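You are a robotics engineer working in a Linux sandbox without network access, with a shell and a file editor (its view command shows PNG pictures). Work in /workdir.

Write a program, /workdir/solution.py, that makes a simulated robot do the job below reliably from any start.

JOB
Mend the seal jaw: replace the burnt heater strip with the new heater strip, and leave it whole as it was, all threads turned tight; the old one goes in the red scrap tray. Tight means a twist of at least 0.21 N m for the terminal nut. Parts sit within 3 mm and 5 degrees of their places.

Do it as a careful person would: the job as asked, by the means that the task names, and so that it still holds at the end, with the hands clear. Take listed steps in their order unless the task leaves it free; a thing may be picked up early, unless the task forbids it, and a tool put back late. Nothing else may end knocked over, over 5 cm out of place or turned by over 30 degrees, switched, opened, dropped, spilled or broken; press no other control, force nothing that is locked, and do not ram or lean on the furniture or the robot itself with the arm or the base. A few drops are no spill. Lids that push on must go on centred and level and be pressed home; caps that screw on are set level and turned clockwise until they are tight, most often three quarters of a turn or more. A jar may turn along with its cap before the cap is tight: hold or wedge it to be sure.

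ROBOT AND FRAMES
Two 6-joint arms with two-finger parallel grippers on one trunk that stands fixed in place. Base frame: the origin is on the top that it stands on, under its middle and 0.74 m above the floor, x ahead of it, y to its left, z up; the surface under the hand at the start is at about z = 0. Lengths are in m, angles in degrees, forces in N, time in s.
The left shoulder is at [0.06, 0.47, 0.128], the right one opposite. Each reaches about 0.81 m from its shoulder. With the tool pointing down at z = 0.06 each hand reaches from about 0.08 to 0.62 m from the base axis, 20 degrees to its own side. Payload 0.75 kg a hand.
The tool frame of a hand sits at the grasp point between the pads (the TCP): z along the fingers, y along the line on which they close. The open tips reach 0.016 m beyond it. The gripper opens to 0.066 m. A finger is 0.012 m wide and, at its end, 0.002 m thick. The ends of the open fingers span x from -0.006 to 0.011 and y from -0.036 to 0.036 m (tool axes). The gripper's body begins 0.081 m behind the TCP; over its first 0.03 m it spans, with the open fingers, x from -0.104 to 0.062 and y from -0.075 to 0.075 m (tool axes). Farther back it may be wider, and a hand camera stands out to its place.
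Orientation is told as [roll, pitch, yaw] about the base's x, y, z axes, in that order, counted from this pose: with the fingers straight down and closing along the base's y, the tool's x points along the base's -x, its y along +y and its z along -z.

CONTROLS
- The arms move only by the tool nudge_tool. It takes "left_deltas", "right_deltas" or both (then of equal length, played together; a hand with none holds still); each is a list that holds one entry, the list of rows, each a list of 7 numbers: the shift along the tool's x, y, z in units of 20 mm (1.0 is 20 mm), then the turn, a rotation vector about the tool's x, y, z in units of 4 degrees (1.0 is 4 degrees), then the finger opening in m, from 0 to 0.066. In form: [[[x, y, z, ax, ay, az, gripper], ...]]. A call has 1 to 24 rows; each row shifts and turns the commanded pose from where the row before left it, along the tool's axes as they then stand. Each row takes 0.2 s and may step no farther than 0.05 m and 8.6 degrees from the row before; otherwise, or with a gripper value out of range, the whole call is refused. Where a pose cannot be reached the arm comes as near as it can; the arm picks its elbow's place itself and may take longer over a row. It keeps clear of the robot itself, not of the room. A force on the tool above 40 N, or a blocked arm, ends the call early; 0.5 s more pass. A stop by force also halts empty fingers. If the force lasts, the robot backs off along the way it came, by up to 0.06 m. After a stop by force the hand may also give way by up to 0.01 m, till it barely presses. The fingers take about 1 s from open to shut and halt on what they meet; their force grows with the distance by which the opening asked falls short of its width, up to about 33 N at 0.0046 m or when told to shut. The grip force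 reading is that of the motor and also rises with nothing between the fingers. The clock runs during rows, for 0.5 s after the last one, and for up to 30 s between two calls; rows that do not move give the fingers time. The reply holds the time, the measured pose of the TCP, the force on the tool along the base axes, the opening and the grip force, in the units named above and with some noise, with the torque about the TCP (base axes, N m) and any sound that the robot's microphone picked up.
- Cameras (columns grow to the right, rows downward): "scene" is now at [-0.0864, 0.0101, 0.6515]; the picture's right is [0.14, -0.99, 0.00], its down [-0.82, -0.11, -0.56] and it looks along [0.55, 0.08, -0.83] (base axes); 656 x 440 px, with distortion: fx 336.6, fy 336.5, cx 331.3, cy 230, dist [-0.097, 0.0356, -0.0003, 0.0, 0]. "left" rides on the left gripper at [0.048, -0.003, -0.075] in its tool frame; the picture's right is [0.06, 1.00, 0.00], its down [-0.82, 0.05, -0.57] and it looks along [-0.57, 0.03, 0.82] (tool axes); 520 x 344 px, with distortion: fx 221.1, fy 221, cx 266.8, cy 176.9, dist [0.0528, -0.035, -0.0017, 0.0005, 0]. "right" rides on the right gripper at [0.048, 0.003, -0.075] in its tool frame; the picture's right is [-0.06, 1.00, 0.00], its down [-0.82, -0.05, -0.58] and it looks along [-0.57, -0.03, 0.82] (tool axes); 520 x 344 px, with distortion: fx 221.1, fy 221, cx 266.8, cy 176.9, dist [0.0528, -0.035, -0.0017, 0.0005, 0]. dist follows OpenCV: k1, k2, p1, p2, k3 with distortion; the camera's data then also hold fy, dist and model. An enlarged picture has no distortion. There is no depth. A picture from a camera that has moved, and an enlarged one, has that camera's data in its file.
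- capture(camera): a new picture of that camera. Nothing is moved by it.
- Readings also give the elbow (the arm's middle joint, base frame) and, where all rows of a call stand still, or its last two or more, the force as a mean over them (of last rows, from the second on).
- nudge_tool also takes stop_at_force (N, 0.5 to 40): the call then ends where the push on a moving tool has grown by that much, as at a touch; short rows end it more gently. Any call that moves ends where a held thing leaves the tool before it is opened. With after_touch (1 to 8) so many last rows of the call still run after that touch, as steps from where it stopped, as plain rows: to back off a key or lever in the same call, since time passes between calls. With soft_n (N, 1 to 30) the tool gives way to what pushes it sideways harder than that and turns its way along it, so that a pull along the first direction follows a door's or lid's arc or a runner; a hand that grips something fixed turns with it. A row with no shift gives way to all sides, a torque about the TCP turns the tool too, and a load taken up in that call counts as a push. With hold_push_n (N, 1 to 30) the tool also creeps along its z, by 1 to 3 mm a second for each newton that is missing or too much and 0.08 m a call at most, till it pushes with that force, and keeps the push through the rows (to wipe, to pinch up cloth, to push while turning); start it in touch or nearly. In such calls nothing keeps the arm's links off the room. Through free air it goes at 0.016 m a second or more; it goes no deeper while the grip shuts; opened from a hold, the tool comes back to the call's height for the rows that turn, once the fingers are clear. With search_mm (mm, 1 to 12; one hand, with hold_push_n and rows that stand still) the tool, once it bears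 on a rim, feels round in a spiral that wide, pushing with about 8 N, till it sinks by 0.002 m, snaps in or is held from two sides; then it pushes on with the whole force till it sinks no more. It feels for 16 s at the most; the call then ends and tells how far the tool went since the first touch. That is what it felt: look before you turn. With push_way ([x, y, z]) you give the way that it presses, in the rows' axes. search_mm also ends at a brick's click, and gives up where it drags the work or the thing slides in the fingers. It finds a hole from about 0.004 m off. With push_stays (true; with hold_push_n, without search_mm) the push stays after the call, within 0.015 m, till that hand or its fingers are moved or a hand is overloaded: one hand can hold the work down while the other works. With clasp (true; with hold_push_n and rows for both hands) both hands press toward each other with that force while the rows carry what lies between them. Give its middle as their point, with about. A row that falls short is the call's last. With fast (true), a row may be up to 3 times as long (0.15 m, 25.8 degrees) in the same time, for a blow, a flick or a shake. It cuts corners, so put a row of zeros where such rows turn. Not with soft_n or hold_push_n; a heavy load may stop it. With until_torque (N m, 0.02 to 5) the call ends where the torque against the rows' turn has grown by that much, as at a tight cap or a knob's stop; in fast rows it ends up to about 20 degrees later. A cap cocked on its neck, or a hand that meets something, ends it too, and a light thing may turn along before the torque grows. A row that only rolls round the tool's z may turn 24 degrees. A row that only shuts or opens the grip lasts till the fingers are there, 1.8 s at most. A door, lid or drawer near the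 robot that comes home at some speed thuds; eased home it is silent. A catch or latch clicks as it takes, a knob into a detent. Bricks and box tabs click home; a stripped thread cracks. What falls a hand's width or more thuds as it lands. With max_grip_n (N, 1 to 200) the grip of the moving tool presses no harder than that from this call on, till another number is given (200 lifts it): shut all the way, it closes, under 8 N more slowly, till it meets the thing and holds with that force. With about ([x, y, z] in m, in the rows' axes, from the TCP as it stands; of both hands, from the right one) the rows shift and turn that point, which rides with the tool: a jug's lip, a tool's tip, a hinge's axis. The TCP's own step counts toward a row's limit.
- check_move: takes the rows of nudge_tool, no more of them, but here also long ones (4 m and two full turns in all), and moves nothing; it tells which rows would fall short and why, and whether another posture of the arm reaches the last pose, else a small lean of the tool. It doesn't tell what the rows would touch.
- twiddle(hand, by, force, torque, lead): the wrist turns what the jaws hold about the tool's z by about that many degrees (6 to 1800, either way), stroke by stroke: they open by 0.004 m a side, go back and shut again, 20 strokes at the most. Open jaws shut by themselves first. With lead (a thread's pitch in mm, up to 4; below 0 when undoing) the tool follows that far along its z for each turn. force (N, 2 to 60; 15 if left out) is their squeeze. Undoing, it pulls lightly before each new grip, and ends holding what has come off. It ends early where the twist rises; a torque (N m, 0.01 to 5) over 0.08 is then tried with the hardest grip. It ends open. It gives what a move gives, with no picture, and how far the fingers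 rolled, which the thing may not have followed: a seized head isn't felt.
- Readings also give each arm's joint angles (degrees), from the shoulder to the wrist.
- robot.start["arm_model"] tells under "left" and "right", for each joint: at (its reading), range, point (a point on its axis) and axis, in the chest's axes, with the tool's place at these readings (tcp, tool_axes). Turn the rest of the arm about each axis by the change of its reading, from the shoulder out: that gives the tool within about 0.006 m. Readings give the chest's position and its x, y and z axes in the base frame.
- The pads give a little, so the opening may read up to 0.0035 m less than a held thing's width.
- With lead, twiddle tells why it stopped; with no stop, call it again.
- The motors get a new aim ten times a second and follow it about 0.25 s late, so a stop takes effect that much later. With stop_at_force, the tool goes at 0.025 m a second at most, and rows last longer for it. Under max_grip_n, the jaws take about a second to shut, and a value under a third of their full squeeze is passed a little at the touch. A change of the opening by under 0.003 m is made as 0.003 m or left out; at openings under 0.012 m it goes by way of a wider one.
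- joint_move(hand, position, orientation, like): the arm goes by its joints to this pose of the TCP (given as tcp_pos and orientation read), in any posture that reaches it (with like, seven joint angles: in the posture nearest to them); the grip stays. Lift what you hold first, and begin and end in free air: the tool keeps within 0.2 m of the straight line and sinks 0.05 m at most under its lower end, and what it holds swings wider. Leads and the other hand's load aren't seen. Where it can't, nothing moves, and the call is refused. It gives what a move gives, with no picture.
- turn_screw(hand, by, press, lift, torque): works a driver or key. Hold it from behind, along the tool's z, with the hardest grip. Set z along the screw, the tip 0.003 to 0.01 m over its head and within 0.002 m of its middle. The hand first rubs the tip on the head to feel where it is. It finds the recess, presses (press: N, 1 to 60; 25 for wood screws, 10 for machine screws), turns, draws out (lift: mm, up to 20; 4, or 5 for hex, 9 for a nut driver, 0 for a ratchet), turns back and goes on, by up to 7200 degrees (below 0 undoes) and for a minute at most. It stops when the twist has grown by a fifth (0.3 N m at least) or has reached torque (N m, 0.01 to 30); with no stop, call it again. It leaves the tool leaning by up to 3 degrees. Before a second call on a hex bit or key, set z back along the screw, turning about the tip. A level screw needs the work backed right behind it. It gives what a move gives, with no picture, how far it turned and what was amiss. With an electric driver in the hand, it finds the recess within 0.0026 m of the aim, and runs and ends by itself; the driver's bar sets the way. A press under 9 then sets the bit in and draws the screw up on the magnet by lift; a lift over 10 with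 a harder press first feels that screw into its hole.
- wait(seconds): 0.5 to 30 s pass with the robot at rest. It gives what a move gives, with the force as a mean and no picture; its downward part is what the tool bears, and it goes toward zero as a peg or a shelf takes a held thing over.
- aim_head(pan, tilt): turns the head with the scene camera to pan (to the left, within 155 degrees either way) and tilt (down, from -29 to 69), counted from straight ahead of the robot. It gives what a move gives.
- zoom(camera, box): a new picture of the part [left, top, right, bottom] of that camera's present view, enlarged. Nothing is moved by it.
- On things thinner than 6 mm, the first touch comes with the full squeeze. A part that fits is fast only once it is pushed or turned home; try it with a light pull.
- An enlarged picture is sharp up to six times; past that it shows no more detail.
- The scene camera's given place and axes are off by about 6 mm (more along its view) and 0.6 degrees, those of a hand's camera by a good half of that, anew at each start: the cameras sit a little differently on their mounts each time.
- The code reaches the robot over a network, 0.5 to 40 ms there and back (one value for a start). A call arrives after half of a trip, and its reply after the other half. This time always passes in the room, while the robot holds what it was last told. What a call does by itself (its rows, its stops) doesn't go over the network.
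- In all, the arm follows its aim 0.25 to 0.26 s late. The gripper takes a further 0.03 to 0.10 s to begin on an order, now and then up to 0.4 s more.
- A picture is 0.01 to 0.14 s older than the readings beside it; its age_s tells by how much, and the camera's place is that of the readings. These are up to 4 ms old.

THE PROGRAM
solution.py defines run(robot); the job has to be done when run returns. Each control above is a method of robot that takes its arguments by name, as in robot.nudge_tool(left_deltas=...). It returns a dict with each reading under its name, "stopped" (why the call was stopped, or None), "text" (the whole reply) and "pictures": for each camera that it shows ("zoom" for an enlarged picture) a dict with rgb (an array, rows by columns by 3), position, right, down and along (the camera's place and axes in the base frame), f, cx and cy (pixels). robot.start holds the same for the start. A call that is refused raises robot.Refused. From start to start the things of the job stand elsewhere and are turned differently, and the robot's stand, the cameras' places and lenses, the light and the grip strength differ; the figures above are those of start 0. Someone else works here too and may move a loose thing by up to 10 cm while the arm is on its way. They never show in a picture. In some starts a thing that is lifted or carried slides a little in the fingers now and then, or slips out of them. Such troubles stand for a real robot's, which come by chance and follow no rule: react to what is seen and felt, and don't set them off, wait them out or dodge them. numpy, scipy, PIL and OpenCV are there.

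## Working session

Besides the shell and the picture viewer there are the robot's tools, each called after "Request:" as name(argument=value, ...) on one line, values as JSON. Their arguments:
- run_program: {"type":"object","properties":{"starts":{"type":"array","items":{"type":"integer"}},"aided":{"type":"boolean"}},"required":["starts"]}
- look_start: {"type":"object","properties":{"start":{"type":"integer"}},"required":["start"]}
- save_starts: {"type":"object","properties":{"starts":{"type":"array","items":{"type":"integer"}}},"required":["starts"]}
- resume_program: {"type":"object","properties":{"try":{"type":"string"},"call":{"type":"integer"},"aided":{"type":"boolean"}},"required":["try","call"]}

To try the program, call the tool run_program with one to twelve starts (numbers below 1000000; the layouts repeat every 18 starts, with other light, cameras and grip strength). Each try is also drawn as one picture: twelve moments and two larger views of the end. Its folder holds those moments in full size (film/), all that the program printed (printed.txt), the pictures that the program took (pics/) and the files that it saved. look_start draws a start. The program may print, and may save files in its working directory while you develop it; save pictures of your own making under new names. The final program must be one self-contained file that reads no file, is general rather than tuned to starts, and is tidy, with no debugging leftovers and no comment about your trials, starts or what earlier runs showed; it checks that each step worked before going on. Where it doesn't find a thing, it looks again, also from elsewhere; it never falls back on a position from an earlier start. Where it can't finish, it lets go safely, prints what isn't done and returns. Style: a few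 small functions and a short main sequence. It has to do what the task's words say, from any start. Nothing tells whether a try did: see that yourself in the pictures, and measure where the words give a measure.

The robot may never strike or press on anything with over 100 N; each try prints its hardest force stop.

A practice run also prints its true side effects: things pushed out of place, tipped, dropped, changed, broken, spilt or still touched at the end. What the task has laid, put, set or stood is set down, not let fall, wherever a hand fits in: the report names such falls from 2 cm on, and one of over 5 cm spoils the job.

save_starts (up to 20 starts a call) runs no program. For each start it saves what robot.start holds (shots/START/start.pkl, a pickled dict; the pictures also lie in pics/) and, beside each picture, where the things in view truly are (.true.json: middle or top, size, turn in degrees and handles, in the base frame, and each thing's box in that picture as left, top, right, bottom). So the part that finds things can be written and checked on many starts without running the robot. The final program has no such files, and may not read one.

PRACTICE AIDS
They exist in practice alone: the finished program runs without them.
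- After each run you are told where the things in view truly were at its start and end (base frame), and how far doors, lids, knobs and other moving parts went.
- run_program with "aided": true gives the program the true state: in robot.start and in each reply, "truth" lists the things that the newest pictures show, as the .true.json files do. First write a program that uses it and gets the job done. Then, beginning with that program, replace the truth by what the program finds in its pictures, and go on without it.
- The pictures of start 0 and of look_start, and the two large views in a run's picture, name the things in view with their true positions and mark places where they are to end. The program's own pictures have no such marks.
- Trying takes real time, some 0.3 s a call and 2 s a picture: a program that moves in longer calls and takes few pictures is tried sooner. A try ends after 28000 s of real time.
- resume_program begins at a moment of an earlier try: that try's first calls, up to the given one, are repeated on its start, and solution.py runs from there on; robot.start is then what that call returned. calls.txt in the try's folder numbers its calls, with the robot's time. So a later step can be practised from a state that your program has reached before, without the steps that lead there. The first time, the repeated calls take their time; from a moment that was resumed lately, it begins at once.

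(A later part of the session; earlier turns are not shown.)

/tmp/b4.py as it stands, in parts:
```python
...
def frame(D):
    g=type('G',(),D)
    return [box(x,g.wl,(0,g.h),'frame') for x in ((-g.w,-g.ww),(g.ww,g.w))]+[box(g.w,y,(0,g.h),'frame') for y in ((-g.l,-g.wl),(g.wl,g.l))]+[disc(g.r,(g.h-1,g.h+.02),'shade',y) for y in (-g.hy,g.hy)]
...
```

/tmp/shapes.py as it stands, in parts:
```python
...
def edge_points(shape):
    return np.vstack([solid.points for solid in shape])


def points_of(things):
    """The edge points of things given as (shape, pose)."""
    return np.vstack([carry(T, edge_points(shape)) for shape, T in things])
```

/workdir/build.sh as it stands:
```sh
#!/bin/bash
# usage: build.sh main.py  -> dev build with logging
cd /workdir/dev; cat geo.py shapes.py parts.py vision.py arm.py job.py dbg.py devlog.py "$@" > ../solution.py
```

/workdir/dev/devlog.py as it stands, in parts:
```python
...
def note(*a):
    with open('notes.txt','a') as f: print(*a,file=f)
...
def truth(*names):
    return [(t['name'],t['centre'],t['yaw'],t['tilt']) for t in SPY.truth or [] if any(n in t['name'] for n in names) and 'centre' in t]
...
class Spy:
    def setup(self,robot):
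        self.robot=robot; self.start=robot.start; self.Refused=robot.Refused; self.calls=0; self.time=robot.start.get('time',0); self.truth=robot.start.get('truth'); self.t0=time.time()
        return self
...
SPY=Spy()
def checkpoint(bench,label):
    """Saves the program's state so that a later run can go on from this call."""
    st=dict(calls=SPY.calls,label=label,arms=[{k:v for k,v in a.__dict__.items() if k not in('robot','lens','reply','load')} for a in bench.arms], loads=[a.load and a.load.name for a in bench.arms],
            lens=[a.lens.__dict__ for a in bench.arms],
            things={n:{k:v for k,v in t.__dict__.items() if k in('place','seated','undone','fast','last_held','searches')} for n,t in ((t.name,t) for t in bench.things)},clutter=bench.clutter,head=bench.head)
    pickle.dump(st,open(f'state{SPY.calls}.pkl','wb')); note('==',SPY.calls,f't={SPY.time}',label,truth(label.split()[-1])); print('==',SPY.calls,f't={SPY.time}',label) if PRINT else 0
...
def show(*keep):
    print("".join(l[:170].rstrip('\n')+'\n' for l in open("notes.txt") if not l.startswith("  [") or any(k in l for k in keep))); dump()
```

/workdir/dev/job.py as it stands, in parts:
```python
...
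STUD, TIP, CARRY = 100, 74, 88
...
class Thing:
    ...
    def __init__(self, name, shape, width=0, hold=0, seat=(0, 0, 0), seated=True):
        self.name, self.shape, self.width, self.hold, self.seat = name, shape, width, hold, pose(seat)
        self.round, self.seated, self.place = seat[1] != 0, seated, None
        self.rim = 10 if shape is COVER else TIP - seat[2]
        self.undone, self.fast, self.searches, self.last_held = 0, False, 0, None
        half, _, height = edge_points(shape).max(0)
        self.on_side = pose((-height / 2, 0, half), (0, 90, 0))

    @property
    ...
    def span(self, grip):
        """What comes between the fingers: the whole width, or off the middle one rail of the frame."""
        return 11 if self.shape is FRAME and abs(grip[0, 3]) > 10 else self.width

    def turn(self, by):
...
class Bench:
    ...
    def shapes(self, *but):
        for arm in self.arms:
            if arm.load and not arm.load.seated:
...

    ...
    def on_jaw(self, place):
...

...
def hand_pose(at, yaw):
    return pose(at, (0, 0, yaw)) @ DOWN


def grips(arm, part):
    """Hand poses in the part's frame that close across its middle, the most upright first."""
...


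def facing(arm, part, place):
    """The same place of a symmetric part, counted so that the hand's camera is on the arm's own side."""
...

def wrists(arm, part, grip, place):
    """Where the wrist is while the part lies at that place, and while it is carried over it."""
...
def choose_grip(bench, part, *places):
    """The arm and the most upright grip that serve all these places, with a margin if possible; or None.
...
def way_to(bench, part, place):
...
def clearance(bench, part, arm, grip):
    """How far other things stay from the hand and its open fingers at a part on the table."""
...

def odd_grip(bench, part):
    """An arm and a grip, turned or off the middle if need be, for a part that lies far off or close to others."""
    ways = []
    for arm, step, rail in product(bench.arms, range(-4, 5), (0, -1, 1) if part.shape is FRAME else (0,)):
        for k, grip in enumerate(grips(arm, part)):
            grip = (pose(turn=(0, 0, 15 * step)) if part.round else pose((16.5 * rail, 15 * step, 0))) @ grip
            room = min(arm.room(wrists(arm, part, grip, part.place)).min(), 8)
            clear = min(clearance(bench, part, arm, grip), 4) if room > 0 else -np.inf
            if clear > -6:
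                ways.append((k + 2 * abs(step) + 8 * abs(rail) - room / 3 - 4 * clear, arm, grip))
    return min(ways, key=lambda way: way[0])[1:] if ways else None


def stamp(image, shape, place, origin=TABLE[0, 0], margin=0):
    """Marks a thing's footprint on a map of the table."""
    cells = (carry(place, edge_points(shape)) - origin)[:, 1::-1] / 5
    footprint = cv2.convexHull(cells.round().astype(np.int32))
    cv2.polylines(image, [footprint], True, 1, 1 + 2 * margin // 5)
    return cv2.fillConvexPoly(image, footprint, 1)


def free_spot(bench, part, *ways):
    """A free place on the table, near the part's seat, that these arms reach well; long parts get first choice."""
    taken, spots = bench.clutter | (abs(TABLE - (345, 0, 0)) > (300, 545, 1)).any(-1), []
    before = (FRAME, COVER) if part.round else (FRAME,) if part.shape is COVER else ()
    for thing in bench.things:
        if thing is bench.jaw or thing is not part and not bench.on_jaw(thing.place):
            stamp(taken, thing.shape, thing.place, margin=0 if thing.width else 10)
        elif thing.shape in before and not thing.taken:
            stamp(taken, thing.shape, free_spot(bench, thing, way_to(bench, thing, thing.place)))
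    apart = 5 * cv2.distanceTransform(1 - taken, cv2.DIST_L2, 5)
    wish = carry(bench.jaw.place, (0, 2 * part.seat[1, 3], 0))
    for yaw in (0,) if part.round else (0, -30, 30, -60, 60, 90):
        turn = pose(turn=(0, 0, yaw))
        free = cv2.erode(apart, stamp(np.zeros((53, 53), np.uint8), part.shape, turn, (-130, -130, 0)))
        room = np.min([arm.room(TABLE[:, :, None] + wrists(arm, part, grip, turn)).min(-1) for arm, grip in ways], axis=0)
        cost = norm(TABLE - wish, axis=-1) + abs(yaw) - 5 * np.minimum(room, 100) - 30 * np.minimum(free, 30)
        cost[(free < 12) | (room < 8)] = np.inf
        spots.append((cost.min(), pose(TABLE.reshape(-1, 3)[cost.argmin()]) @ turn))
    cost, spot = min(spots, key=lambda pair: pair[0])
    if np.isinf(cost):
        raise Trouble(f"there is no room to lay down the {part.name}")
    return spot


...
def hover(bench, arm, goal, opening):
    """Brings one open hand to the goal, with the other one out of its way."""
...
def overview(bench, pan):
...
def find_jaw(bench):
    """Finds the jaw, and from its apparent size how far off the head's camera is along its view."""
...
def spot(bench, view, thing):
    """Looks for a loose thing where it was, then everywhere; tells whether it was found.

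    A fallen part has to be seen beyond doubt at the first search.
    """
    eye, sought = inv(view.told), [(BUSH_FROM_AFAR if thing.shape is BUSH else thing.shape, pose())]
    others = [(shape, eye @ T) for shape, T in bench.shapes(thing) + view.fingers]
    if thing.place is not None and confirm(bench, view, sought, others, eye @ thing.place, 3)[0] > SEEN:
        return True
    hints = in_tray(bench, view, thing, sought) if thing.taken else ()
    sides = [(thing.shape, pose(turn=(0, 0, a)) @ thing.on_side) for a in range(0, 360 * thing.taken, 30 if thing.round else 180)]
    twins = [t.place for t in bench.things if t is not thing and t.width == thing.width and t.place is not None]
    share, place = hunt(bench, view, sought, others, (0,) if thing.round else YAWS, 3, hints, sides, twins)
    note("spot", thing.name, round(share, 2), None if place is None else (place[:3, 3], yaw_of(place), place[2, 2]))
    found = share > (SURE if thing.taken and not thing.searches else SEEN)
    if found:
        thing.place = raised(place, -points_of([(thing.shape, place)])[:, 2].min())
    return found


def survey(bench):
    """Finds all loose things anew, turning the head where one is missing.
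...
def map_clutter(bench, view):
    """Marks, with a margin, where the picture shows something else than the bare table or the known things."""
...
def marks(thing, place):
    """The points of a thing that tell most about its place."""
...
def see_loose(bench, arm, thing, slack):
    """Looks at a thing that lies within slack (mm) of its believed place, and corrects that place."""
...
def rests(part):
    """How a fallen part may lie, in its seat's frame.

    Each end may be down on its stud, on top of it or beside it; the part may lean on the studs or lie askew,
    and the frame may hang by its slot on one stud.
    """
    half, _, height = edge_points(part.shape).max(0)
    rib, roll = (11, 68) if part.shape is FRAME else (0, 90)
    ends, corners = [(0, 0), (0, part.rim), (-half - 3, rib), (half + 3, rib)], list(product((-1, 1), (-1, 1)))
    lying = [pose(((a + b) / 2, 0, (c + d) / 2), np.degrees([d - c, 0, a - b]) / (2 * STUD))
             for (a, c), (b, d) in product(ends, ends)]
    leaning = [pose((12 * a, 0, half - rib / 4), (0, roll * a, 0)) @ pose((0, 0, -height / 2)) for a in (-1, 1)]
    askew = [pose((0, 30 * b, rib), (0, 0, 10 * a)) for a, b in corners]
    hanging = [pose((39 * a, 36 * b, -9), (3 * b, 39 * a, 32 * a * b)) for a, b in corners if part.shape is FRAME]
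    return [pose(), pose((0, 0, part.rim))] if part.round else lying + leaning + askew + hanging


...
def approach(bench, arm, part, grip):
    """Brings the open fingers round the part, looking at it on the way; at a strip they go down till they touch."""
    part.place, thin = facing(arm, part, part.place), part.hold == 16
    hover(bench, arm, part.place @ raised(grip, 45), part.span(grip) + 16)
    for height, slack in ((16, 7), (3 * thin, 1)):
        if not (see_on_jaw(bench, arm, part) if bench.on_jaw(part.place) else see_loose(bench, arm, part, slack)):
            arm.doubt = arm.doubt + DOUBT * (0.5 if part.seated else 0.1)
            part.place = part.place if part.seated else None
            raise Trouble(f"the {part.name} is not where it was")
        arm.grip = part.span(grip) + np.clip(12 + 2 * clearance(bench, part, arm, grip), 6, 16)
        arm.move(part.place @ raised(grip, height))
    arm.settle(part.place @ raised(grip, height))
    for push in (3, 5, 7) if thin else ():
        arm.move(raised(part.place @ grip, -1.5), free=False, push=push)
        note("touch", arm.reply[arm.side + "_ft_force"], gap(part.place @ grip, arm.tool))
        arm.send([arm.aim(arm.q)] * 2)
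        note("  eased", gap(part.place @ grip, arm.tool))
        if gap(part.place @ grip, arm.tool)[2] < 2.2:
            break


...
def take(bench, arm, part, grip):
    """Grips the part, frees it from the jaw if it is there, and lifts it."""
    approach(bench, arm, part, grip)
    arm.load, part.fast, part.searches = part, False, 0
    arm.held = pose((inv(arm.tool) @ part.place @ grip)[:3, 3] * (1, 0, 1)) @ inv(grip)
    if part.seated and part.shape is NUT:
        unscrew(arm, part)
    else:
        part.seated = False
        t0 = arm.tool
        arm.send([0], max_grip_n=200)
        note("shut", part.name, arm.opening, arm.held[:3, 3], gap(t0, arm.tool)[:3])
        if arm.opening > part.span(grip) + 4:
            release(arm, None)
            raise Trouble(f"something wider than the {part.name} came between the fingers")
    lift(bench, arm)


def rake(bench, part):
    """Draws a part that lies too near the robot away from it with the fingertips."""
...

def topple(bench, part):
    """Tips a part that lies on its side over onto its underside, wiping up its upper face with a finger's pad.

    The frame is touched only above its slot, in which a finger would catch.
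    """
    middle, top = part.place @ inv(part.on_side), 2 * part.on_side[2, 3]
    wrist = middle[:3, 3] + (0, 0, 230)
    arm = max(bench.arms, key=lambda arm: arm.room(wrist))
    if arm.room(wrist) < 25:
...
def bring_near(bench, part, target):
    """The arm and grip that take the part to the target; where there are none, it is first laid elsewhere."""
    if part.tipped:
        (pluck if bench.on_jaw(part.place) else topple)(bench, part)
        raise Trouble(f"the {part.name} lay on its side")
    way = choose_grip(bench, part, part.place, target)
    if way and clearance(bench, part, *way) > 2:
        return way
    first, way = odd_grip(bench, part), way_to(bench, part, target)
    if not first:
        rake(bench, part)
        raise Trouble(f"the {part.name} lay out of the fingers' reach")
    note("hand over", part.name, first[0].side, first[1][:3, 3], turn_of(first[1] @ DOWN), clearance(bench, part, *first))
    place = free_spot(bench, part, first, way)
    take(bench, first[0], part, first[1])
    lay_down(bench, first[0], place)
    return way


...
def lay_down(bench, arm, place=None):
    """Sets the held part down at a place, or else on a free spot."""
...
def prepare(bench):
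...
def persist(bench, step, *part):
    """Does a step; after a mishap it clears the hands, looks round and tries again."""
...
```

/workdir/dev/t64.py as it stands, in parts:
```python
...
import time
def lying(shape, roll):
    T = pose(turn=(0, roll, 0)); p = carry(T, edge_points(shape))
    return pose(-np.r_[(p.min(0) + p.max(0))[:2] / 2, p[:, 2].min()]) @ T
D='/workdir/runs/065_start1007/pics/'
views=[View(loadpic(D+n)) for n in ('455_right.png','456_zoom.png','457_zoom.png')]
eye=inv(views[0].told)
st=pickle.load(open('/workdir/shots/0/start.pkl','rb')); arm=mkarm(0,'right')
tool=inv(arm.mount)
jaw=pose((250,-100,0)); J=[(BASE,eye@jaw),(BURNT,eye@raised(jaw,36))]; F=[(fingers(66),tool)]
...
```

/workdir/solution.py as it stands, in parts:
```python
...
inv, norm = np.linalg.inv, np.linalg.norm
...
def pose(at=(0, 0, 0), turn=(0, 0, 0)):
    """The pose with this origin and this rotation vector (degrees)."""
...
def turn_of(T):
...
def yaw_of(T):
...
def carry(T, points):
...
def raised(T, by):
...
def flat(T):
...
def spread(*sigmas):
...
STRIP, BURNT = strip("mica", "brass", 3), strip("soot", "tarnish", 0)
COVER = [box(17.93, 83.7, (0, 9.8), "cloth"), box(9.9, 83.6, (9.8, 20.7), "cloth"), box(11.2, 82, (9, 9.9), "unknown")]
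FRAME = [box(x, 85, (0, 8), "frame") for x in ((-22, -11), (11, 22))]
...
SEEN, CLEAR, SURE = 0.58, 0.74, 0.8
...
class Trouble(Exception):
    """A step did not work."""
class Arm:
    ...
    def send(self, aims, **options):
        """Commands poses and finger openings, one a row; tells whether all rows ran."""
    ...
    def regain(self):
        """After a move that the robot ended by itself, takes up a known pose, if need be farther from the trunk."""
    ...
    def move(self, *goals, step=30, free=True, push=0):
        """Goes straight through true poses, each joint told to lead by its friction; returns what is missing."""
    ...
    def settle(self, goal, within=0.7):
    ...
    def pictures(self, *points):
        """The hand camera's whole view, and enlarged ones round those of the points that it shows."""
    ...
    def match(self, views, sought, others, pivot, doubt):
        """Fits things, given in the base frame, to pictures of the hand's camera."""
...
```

View /tmp/m.jpg

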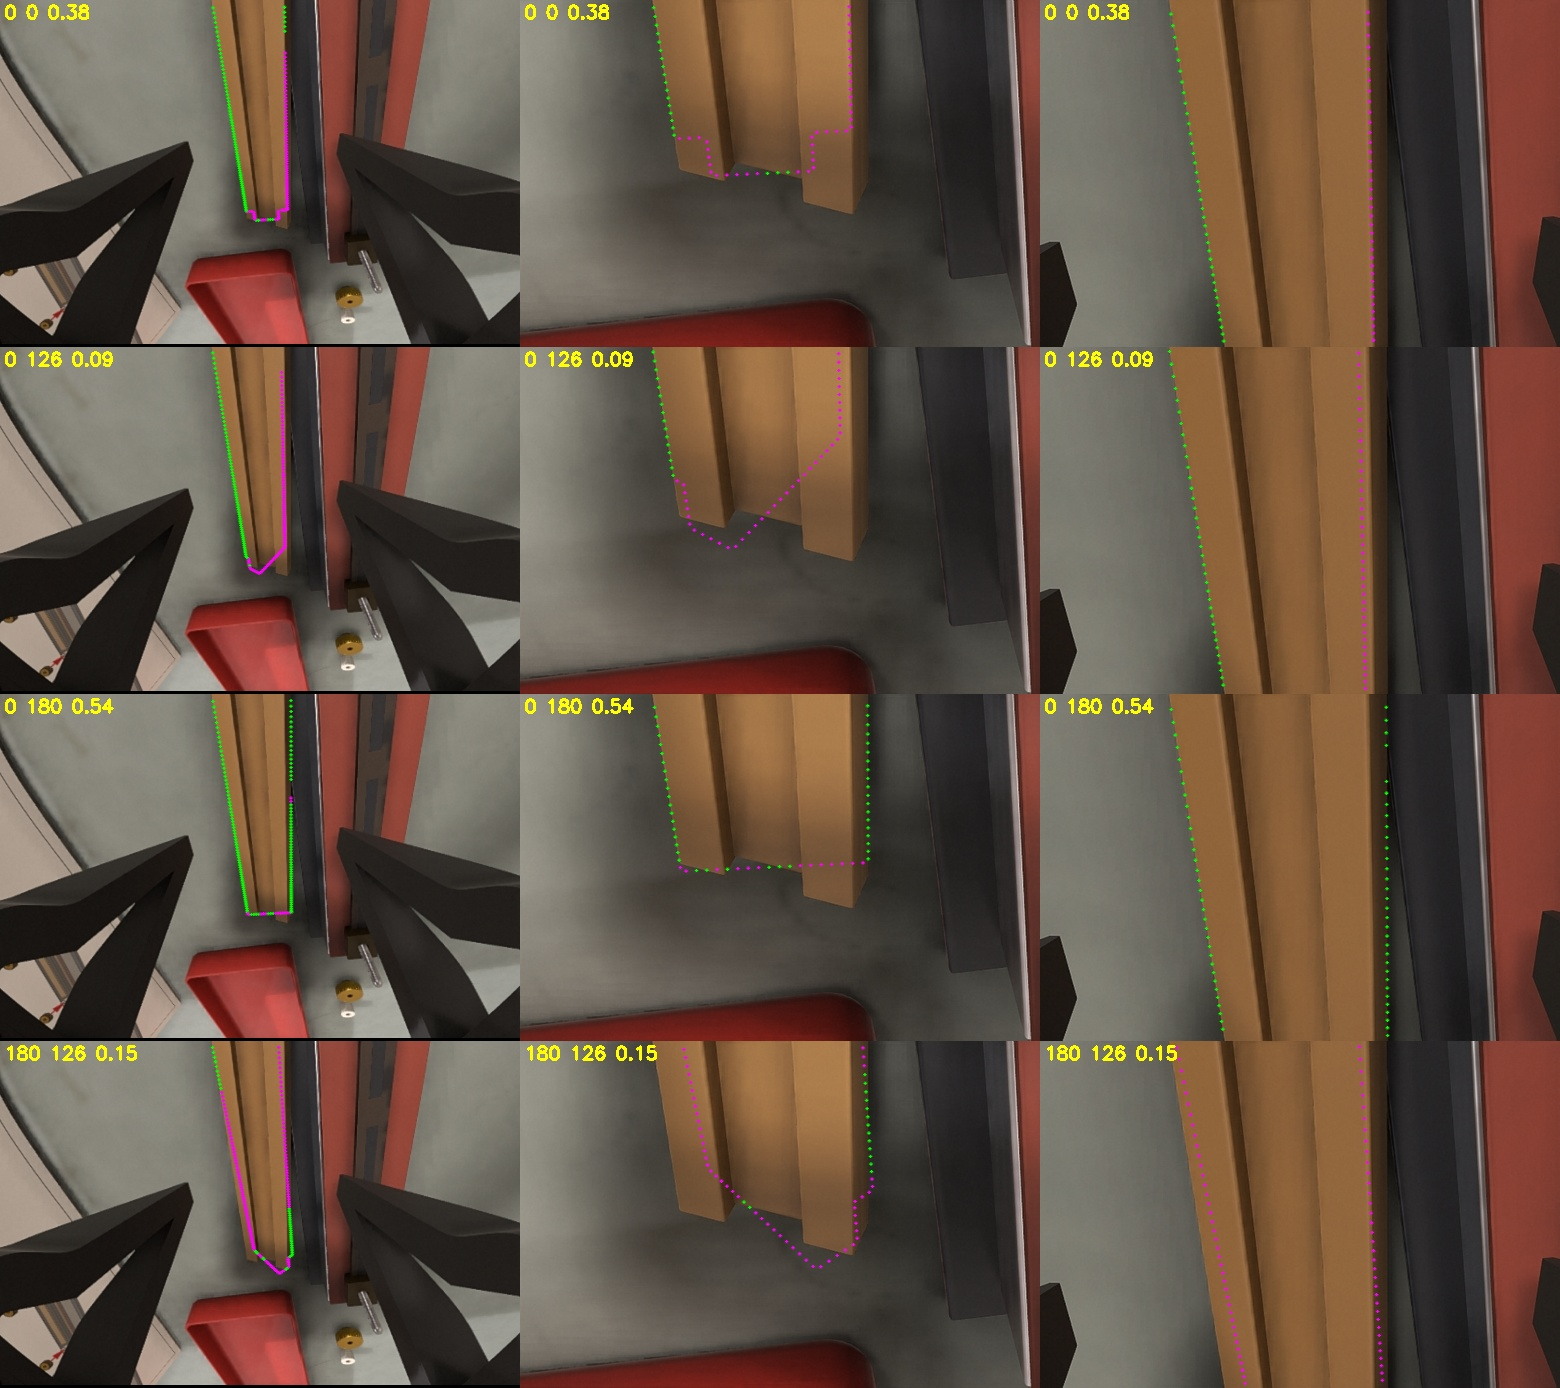

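```bash
cd /workdir; cp solution.py dev/old/v36/solution_run065.py; python3 - <<'E'
p='/workdir/dev/shapes.py'; s=open(p).read()
s=s.rstrip('\n')+'''


def lying(shape, roll):
    """The pose in which a shape that is rolled about its y axis rests on the table, centred over the origin."""
    points = carry(pose(turn=(0, roll, 0)), edge_points(shape))
    return pose((-(points[:, 0].min() + points[:, 0].max()) / 2, 0, -points[:, 2].min()), (0, roll, 0))
'''
open(p,'w').write(s)
p='/workdir/dev/job.py'; s=open(p).read()
def rep(a,b):
    global s
    assert s.count(a)==1,a
    s=s.replace(a,b)
rep('''        self.undone, self.fast, self.searches, self.last_held = 0, False, 0, None
        half, _, height = edge_points(shape).max(0)
        self.on_side = pose((-height / 2, 0, half), (0, 90, 0))
''','''        self.half, _, self.height = edge_points(shape).max(0)
        self.undone, self.fast, self.fallen, self.searches, self.last_held = 0, False, False, 0, None
''')
rep('''        """What comes between the fingers: the whole width, or off the middle one rail of the frame."""
        return 11 if self.shape is FRAME and abs(grip[0, 3]) > 10 else self.width
''','''        """What comes between the fingers: the width, one rail of the frame, or a strip's terminal."""
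        return 11 if self.shape is FRAME and abs(grip[0, 3]) > 10 else 22 if abs(grip[1, 3]) > 85 else self.width

    def footing(self):
        """The level pose on the table under its middle, with x pointing the way in which its top faces."""
        T = pose(carry(self.place, (0, 0, self.height / 2)) * (1, 1, 0), (0, 0, yaw_of(self.place)))
        return T @ pose(turn=(0, 0, 180 * (T[:3, 0] @ self.place[:3, 2] < 0)))
''')
rep(s[s.index('def odd_grip(bench, part):'):s.index('def stamp(')],'''def odd_grip(bench, part):
    """An arm and a grip, turned or off the middle if need be, for a part that lies far off or close to others."""
    changes = [(2 * abs(step) + 8 * abs(rail), pose(turn=(0, 0, 15 * step)) if part.round else pose((16.5 * rail, 15 * step, 0)))
               for step, rail in product(range(-4, 5), (0, -1, 1) if part.shape is FRAME else (0,))]
    changes += [(9, pose((0, y, 3))) for y in (-STUD, STUD) if part.shape in (STRIP, BURNT)]
    ways = []
    for arm, (cost, change) in product(bench.arms, changes):
        for k, grip in enumerate(change @ grips(arm, part)):
            room = min(arm.room(wrists(arm, part, grip, part.place)).min(), 8)
            clear = min(clearance(bench, part, arm, grip), 4) if room > 0 else -np.inf
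            if clear > -6:
                ways.append((k + cost - room / 3 - 4 * clear, arm, grip))
    return min(ways, key=lambda way: way[0])[1:] if ways else None


''')
rep('''- 30 * np.minimum(free, 30)
''','''- 30 * np.minimum(free, 30 + 30 * part.tipped)
''')
rep('''    sides = [(thing.shape, pose(turn=(0, 0, a)) @ thing.on_side) for a in range(0, 360 * thing.taken, 30 if thing.round else 180)]
''','''    on_side = lying(thing.shape, 90)
    sides = [(thing.shape, pose(turn=(0, 0, a)) @ on_side) for a in range(0, 360 * thing.taken, 30 if thing.round else 180)]
''')
rep('''        thing.place = raised(place, -points_of([(thing.shape, place)])[:, 2].min())
''','''        thing.place, thing.fallen = raised(place, -points_of([(thing.shape, place)])[:, 2].min()), thing.taken
''')
rep('''    half, _, height = edge_points(part.shape).max(0)
    rib, roll = (11, 68) if part.shape is FRAME else (0, 90)
''','''    half, height, (rib, roll) = part.half, part.height, (11, 68) if part.shape is FRAME else (0, 90)
''')
rep('''part.place, thin = facing(arm, part, part.place), part.hold == 16''','''part.place, thin = facing(arm, part, part.place), part.span(grip) == 14''')
rep('''    arm.load, part.fast, part.searches = part, False, 0
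''','''    arm.load, part.fast, part.fallen, part.searches = part, False, False, 0
''')
rep(s[s.index('def topple(bench, part):'):s.index('    way = choose_grip(bench, part, part.place, target)')],'''def hover_over(bench, part):
    """Brings an upright hand, set to close across it, over a fallen part; returns the arm and its yaw, or None."""
    middle = part.footing()
    wrist = middle[:3, 3] + (0, 0, 230)
    arm = max(bench.arms, key=lambda arm: arm.room(wrist))
    if arm.room(wrist) > 25:
        yaw = (yaw_of(middle) - 30 * arm.sign + 90) % 180 - 90 - 60 * arm.sign
        hover(bench, arm, hand_pose(middle[:3, 3] + (0, 0, 2 * part.half + 45), yaw), 66)
        return arm, yaw


def examine(bench, arm, part):
    """Looks how a fallen part lies, rolled over or propped on something; tells whether it was seen.

    A bush can be toppled either way, so the one with more room counts as the clearer.
    """
    middle, others, ways = part.footing(), bench.shapes(part), []
    views = arm.pictures(*marks(part, middle))
    rolls = (90, -90) if part.round else range(-150, 181, 30) if part.shape is COVER else range(-90, 91, 30)
    for roll, play in [(0, 0)] + [(roll, 1 - 0.9 * part.round) for roll in rolls]:
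        T, pivot = middle @ raised(lying(part.shape, roll), 3 * play), raised(middle, part.half / 2)
        doubt = spread(7, 7, 3 + play, 1.5 + 2 * play, 1.5 + 10 * play, 5)
        x, share, _ = arm.match(views, [(part.shape, T)], others, pivot, doubt)
        room = min(norm(points_of(others) - carry(T, (0, 0, -part.half)), axis=1).min(), 15)
        x = x * (1, 1, play, play, play, 1)
        ways.append((share - 0.08 * play + 0.003 * room * part.round, pivot @ pose(x[:3], x[3:]) @ inv(pivot) @ T))
    share, place = max(ways, key=lambda way: way[0])
    note("examined", part.name, np.array([w[0] for w in ways]), place[:3, 3], turn_of(inv(flat(place)) @ place), truth(part.name.split()[-1]))
    part.place, part.fallen = place if share > SEEN - 0.08 else part.place, False
    return share > SEEN - 0.08


def topple(bench, arm, yaw, part):
    """Tips a part that lies on its side over onto its underside, wiping up its upper face with a finger's pad.

    The frame is touched only above its slot, in which a finger would catch; the cover has to roll farther.
    """
    if not see_loose(bench, arm, part, 3):
        return
    middle, size = part.footing(), 2 * part.half
    face = carry(inv(middle) @ part.place, edge_points(part.shape))[:, 0].max()
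    low = size - 6 if part.shape is FRAME else 6 if part.shape is COVER else 0.4 * size
    path = [(face + 5, size + 10), (face + 5, low - 0.1 * size), (face, low),
            (face - 0.4 * size, min(low + 0.5 * size, 0.9 * size)), (-size / 2, size)]
    arm.grip = size + 16
    path = [hand_pose(carry(middle, (x - arm.grip / 2, 0, z + 16)), yaw) for x, z in path]
    arm.move(*path[:2])
    arm.settle(path[1])
    arm.move(*path[2:], raised(path[-1], 40), step=3, free=False)
    note("toppled", truth(part.name.split()[-1]))
    part.place = None


def pluck(bench, part):
    """Pinches a tipped part by its upper edge, the cover by a flange, and stands it on a free spot."""
    x, z, rolls = (13.2, 4.9, (-90, 90, 180)) if part.shape is COVER else (part.half - 9, part.height / 2, (-90, 90))
    edges = [part.place @ pose((side * x, 0, z), (0, roll, 0)) @ pose((0, 0, -3)) for side, roll in product((-1, 1), rolls)]
    edge = max(edges, key=lambda T: T[2, 3] + 30 * T[2, 2])
    aim = edge if choose_grip(bench, part, edge) else flat(edge)
    arm, grip = way_to(bench, part, aim)
    pinch = inv(facing(arm, part, edge)) @ facing(arm, part, part.place)
    aim, grip = facing(arm, part, aim), raised(grip, 16 - part.hold)
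    spot = facing(arm, part, free_spot(bench, part, (arm, raised(grip, 30))))
    hover(bench, arm, aim @ raised(grip, 35), 36 if bench.on_jaw(part.place) else 22)
    arm.move(aim @ grip)
    arm.load, arm.held, part.searches = part, inv(grip) @ pinch, 0
    arm.send([0], max_grip_n=200)
    note("pluck", arm.opening, turn_of(aim), truth(part.name.split()[-1]))
    lay_down(bench, arm, spot @ raised(pinch, -points_of([(part.shape, pinch)])[:, 2].min()))


def set_upright(bench, part):
    """Sees how a fallen part lies and, if it is tipped, topples it; a long one is first taken to where there is room."""
    for plucked in (False, True):
        if not bench.on_jaw(part.place):
            over = hover_over(bench, part)
            if not over and part.tipped:
                rake(bench, part)
                raise Trouble(f"the {part.name} lay on its side near the robot")
            if over and not examine(bench, over[0], part):
                part.place = None
                raise Trouble(f"the {part.name} is not where it seemed to be")
        if not part.tipped:
            return
        near = (abs(carry(inv(part.footing()), points_of(bench.shapes(part)))) < (60, 110, 200)).all(1).any()
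        if part.round or plucked or not near:
            topple(bench, *over, part)
            raise Trouble(f"the {part.name} lay on its side")
        pluck(bench, part)


def bring_near(bench, part, target):
    """The arm and grip that take the part to the target; where there are none, it is first laid elsewhere."""
    if part.tipped or part.fallen:
        set_upright(bench, part)
''')
open(p,'w').write(s)
p='/workdir/dev/devlog.py'; s=open(p).read()
s=s.replace("'last_held','searches')","'last_held','searches','fallen')")
s+='''
def cold(robot,k,seated):
    """State rebuilt from pictures, for a moment of a try that saved none."""
    st=pickle.load(open(f'/workdir/shots/{k}/start.pkl','rb')); now=robot.start; SPY.start=st; bench=Bench(SPY); SPY.start=now
    for a in bench.arms: a.note(now); a.regain(); a.grip=66; a.send([66])
    bench.T={t.name:t for t in bench.things}
    for t in bench.things[2:]: t.seated=t.name in seated
    prepare(bench); return bench
'''
open(p,'w').write(s)
E
grep -n "on_side" dev/job.py; for k in 1000 1007; do grep -n -E "joint_move|aim_head" runs/065_start$k/calls.txt | head -12 | tr '\n' ';'; echo; done; ls shots | tr '\n' ' '
```

```text
295:    on_side = lying(thing.shape, 90)
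296:    sides = [(thing.shape, pose(turn=(0, 0, a)) @ on_side) for a in range(0, 360 * thing.taken, 30 if thing.round else 180)]
1:1 0.8 s joint_move;6:6 6.7 s joint_move;11:11 11.7 s aim_head;14:14 22.0 s aim_head;297:297 422.0 s joint_move;300:300 428.3 s aim_head;334:334 476.1 s aim_head;355:355 489.9 s aim_head;377:377 507.2 s aim_head;388:388 511.7 s aim_head;399:399 516.3 s aim_head;410:410 520.6 s aim_head;
1:1 0.8 s joint_move;6:6 6.1 s joint_move;11:11 10.9 s aim_head;14:14 21.0 s aim_head;204:204 339.4 s joint_move;207:207 347.0 s aim_head;227:227 366.2 s aim_head;240:240 382.4 s aim_head;286:286 459.4 s aim_head;314:314 488.0 s aim_head;342:342 518.5 s aim_head;373:373 558.6 s aim_head;
0 1 10 11 12 13 14 15 16 17 2 3 4 5 6 7 8 9 
```

Request:
save_starts(starts=[1000,1007])

```text
shots/1000: start.pkl, pics/000_scene.true.json, pics/000_right.true.json, pics/000_left.true.json
shots/1007: start.pkl, pics/000_scene.true.json, pics/000_right.true.json, pics/000_left.true.json
```

```bash
cd /workdir; python3 - <<'E'
p='/workdir/dev/job.py'; s=open(p).read()
def rep(a,b):
    global s
    assert s.count(a)==1,a
    s=s.replace(a,b)
rep('''            if over and not examine(bench, over[0], part):
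                part.place = None
''','''            if over and not examine(bench, over[0], part):
                if part.searches > 2:
                    stamp(bench.clutter, part.shape, part.place, margin=10)
                part.place = None
''')
open(p,'w').write(s)
E
cat > dev/e36.py <<'E'
CASES=[(422,1000,[],'new strip',(338,-129,0,13),(300,-140,88),'put_on',['burnt strip']),(339.4,1007,['burnt strip'],'cover',(305,-102,0,-7),(255,-100,88),'take_off',[])]
def run(robot):
    _,k,seated,PART,at,LAST,STEP,tray=min(CASES,key=lambda c:abs(c[0]-robot.start['time']))
    robot=SPY.setup(robot); bench=cold(robot,k,seated); T=bench.T; part=T[PART]
    try:
        find_jaw(bench); view=overview(bench,0); part.place=pose(at[:3],(0,0,at[3]))
        for t in bench.things:
            if t.name in tray: t.place=raised(bench.tray.place,4)
            elif not t.seated and t is not part: spot(bench,view,t)
            if t.width and t is not bench.new and not t.seated: t.last_held=pose()
        map_clutter(bench,view)
        part.place,part.seated,part.last_held,part.searches=None,False,pose(LAST),0
        checkpoint(bench,'cold x')
        survey(bench); print(persist(bench,globals()[STEP],part))
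    finally: show()
E
./build.sh e36.py; sed -n 203,208p runs/065_start1007/calls.txt; sed -n 296,301p runs/065_start1000/calls.txt
```

```text
203 338.7 s nudge_tool
204 339.4 s joint_move
205 341.2 s nudge_tool
206 346.0 s nudge_tool
207 347.0 s aim_head
208 347.0 s capture
296 421.3 s nudge_tool
297 422.0 s joint_move
298 423.4 s nudge_tool
299 427.3 s nudge_tool
300 428.3 s aim_head
301 428.4 s capture
```

Request:
resume_program(try="065_start1007", call=206, aided=true)

```text
start 1007: the program ran to its end; ended at 787 s after 384 calls; force stops 3, the hardest at 59 N; side effects: none; picture: runs/067_start1007/film.png
truly, at the start (base frame, m): new heater strip middle [0.384, -0.33, 0.005], turned -93.0 degrees; seal cover middle [0.25, -0.1, 0.047], turned -90.0 degrees; clamp frame middle [0.25, -0.1, 0.05], turned -90.0 degrees; terminal nut middle [0.25, 0.0, 0.073], turned -90.0 degrees; terminal nut middle [0.25, -0.2, 0.073], turned -90.0 degrees; red scrap tray top [0.36, 0.18, 0.004], turned -90.0 degrees; leaflet middle [0.552, -0.074, 0.133], turned -93.0 degrees; red scrap tray middle [0.36, 0.18, 0.015], turned -90.0 degrees
truly, at the end (base frame, m): 
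"right joints allow a turn about the tool's z of: [110.0, -230.0]", 'stops so far: 2, the hardest at 47 N', 'stopped in row 4 (right hand): the for
TROUBLE 150 the right arm was stopped on its way
spot cover 0.58 (array([ 100.78, -236.92,    2.68]), np.float64(0.4056828478510985), np.float64(0.9999999999999999))
spot cover 0.48 (array([ 102.71, -235.93,    3.01]), np.float64(0.45197482422263596), np.float64(1.0))
spot cover 0.54 (array([  81.2 , -235.25,   18.88]), np.float64(0.47804875469088665), np.float64(2.220446049250313e-16))
!! 202 ['time: 587.5', "right joints allow a turn about the tool's z of: [110.0, -230.0]", 'stops so far: 3, the hardest at 59 N', 'stopped in row 5 (right hand): the for
TROUBLE 203 the right arm was stopped on its way
spot cover 0.58 (array([ 100.69, -236.24,    2.84]), np.float64(0.4076324587840259), np.float64(1.0))
spot cover 0.48 (array([ 102.71, -235.29,    2.82]), np.float64(0.3981337843248921), np.float64(0.9999999999999999))
spot cover 0.66 (array([  99.01, -236.04,    2.31]), np.float64(0.379102672348486), np.float64(0.9999999999999999))
hand over cover right [ 0.82  9.53 28.7 ] [ 18.05 -13.34  88.98] 65.14605416727433
TROUBLE 257 the cover is not where it was
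spot cover 0.5 (array([ 100.68, -236.22,    2.77]), np.float64(0.49752470956485495), np.float64(1.0))
spot cover 0.5 (array([ 102.66, -235.25,    3.02]), np.float64(0.4024688839416503), np.float64(1.0000000000000002))
spot cover 0.63 (array([  99.16, -236.11,    1.93]), np.float64(0.32908541521631185), np.float64(1.0))
hand over cover right [ 0.82  9.53 28.7 ] [ 18.05 -13.34  88.98] 65.22314989232746
TROUBLE 308 the cover is not where it was
spot cover 0.54 (array([ 100.67, -236.33,    2.73]), np.float64(0.40814998186718604), np.float64(1.0))
spot cover 0.45 (array([ 102.61, -235.24,    3.18]), np.float64(0.39344389743614766), np.float64(1.0000000000000002))
spot cover 0.72 (array([  98.96, -235.94,    2.44]), np.float64(0.4093499359591951), np.float64(0.9999999999999999))
hand over cover right [ 0.82  9.53 28.7 ] [ 18.05 -13.34  88.98] 65.08553380663056
TROUBLE 359 the cover is not where it was
spot cover 0.58 (array([ 100.97, -236.4 ,    1.96]), np.float64(0.3389477617375098), np.float64(1.0))
hand over cover right [ 0.41  9.53 28.7 ] [ 16.87 -14.52  89.  ] 65.20753168723962
TROUBLE 384 the cover is not where it was

cost {'joint_move': (7, 5, 5), 'nudge_tool': (33, 137, 243), 'capture': (32, 35, 0), 'zoom': (292, 528, 0), 'aim_head': (20, 33, 192)} real 1034
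```

```bash
cd /workdir; grep -v "^  \[" runs/067_start1007/notes.txt | cut -c1-260 | head -40
```

```text
calibrate left [ 1.04 -2.16 -0.2   0.11 -0.   -0.06] 0.9166676808018257
calibrate right [-2.05 -1.87 -1.24 -0.16 -0.03  0.14] 0.9923882243639511
jaw 3.011586335641558 [ 252.28 -100.96    0.  ] 0.30955594240962697
spot scrap tray 0.95 (array([361.66, 180.65,  -0.09]), np.float64(0.028420885069011623), np.float64(1.0))
spot new strip 0.99 (array([ 388.25, -330.79,   -0.89]), np.float64(-2.5992578365819345), np.float64(1.0))
spot frame 0.99 (array([ 328.21, -397.31,   -1.44]), np.float64(-0.1000254254113008), np.float64(0.9999999999999999))
spot right bush 1.0 (array([249.12, 190.43,  -1.11]), np.float64(0.05577714367614434), np.float64(0.9999999999999999))
spot left bush 1.0 (array([ 441.58, -332.84,   -0.48]), np.float64(0.048824946927117974), np.float64(0.9999999999999999))
spot right nut 0.99 (array([248.36, 134.84,  -0.19]), np.float64(-0.22650733021016894), np.float64(0.9999999999999999))
spot left nut 1.0 (array([ 260.77, -322.09,   -0.38]), np.float64(0.06590737649788748), np.float64(1.0))
== 24 t=362.3 cold x []
found on jaw False
spot cover 0.5 (array([ 314.69, -104.54,   17.6 ]), np.float64(171.39995475112107), np.float64(2.2204460492503136e-16))
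spot cover 0.55 (array([ 314.51, -106.01,   17.16]), np.float64(171.59112787726653), np.float64(2.220446049250313e-16))
spot cover 0.63 (array([ 314.69, -103.92,   17.72]), np.float64(171.54950712515858), np.float64(2.2204460492503128e-16))
TROUBLE 59 the cover is lost
spot cover 0.65 (array([ 314.39, -104.52,   18.96]), np.float64(171.21601373616815), np.float64(2.2204460492503128e-16))
examined cover [ 0.36  0.27  0.64  0.64  0.63  0.09  0.02  0.23  0.64  0.75  0.8  -0.03  0.34] [ 317.46 -106.26   19.9 ] [-0.23 99.37 -0.28] [('seal cover', [0.305, -0.103, 0.018], -99.0, 100)]
pluck 9.0 [-0.39 -9.38 -8.61] [('seal cover', [0.305, -0.103, 0.018], -99.0, 99)]
down cover [ 134.9  -235.     17.93] -3.101813217528197e-14 [-0.21  1.49 -1.84  0.05 -0.01 -0.28] 9.0 [-0.6, -2.1, 7.8]
!! 96 ['time: 477.2', "right joints allow a turn about the tool's z of: [110.0, -230.0]", 'stops so far: 1, the hardest at 47 N', 'stopped in row 5 (right hand): the force on the tool passed its limit at 47 N (the readings are from after the stop); the command
TROUBLE 97 the right arm was stopped on its way
spot cover 0.5 (array([ 100.76, -236.95,    2.78]), np.float64(0.477369575081482), np.float64(1.0))
spot cover 0.41 (array([ 102.79, -235.99,    2.99]), np.float64(0.46557516889492806), np.float64(1.0))
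spot cover 0.57 (array([  81.27, -235.69,   18.87]), np.float64(0.5067968086633208), np.float64(2.220446049250313e-16))
!! 149 ['time: 534.9', "right joints allow a turn about the tool's z of: [110.0, -230.0]", 'stops so far: 2, the hardest at 47 N', 'stopped in row 4 (right hand): the force on the tool passed its limit at 46 N (the readings are from after the stop); the comman
TROUBLE 150 the right arm was stopped on its way
spot cover 0.58 (array([ 100.78, -236.92,    2.68]), np.float64(0.4056828478510985), np.float64(0.9999999999999999))
spot cover 0.48 (array([ 102.71, -235.93,    3.01]), np.float64(0.45197482422263596), np.float64(1.0))
spot cover 0.54 (array([  81.2 , -235.25,   18.88]), np.float64(0.47804875469088665), np.float64(2.220446049250313e-16))
!! 202 ['time: 587.5', "right joints allow a turn about the tool's z of: [110.0, -230.0]", 'stops so far: 3, the hardest at 59 N', 'stopped in row 5 (right hand): the force on the tool passed its limit at 59 N (the readings are from after the stop); the comman
TROUBLE 203 the right arm was stopped on its way
spot cover 0.58 (array([ 100.69, -236.24,    2.84]), np.float64(0.4076324587840259), np.float64(1.0))
spot cover 0.48 (array([ 102.71, -235.29,    2.82]), np.float64(0.3981337843248921), np.float64(0.9999999999999999))
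spot cover 0.66 (array([  99.01, -236.04,    2.31]), np.float64(0.379102672348486), np.float64(0.9999999999999999))
hand over cover right [ 0.82  9.53 28.7 ] [ 18.05 -13.34  88.98] 65.14605416727433
TROUBLE 257 the cover is not where it was
spot cover 0.5 (array([ 100.68, -236.22,    2.77]), np.float64(0.49752470956485495), np.float64(1.0))
spot cover 0.5 (array([ 102.66, -235.25,    3.02]), np.float64(0.4024688839416503), np.float64(1.0000000000000002))
spot cover 0.63 (array([  99.16, -236.11,    1.93]), np.float64(0.32908541521631185), np.float64(1.0))
```

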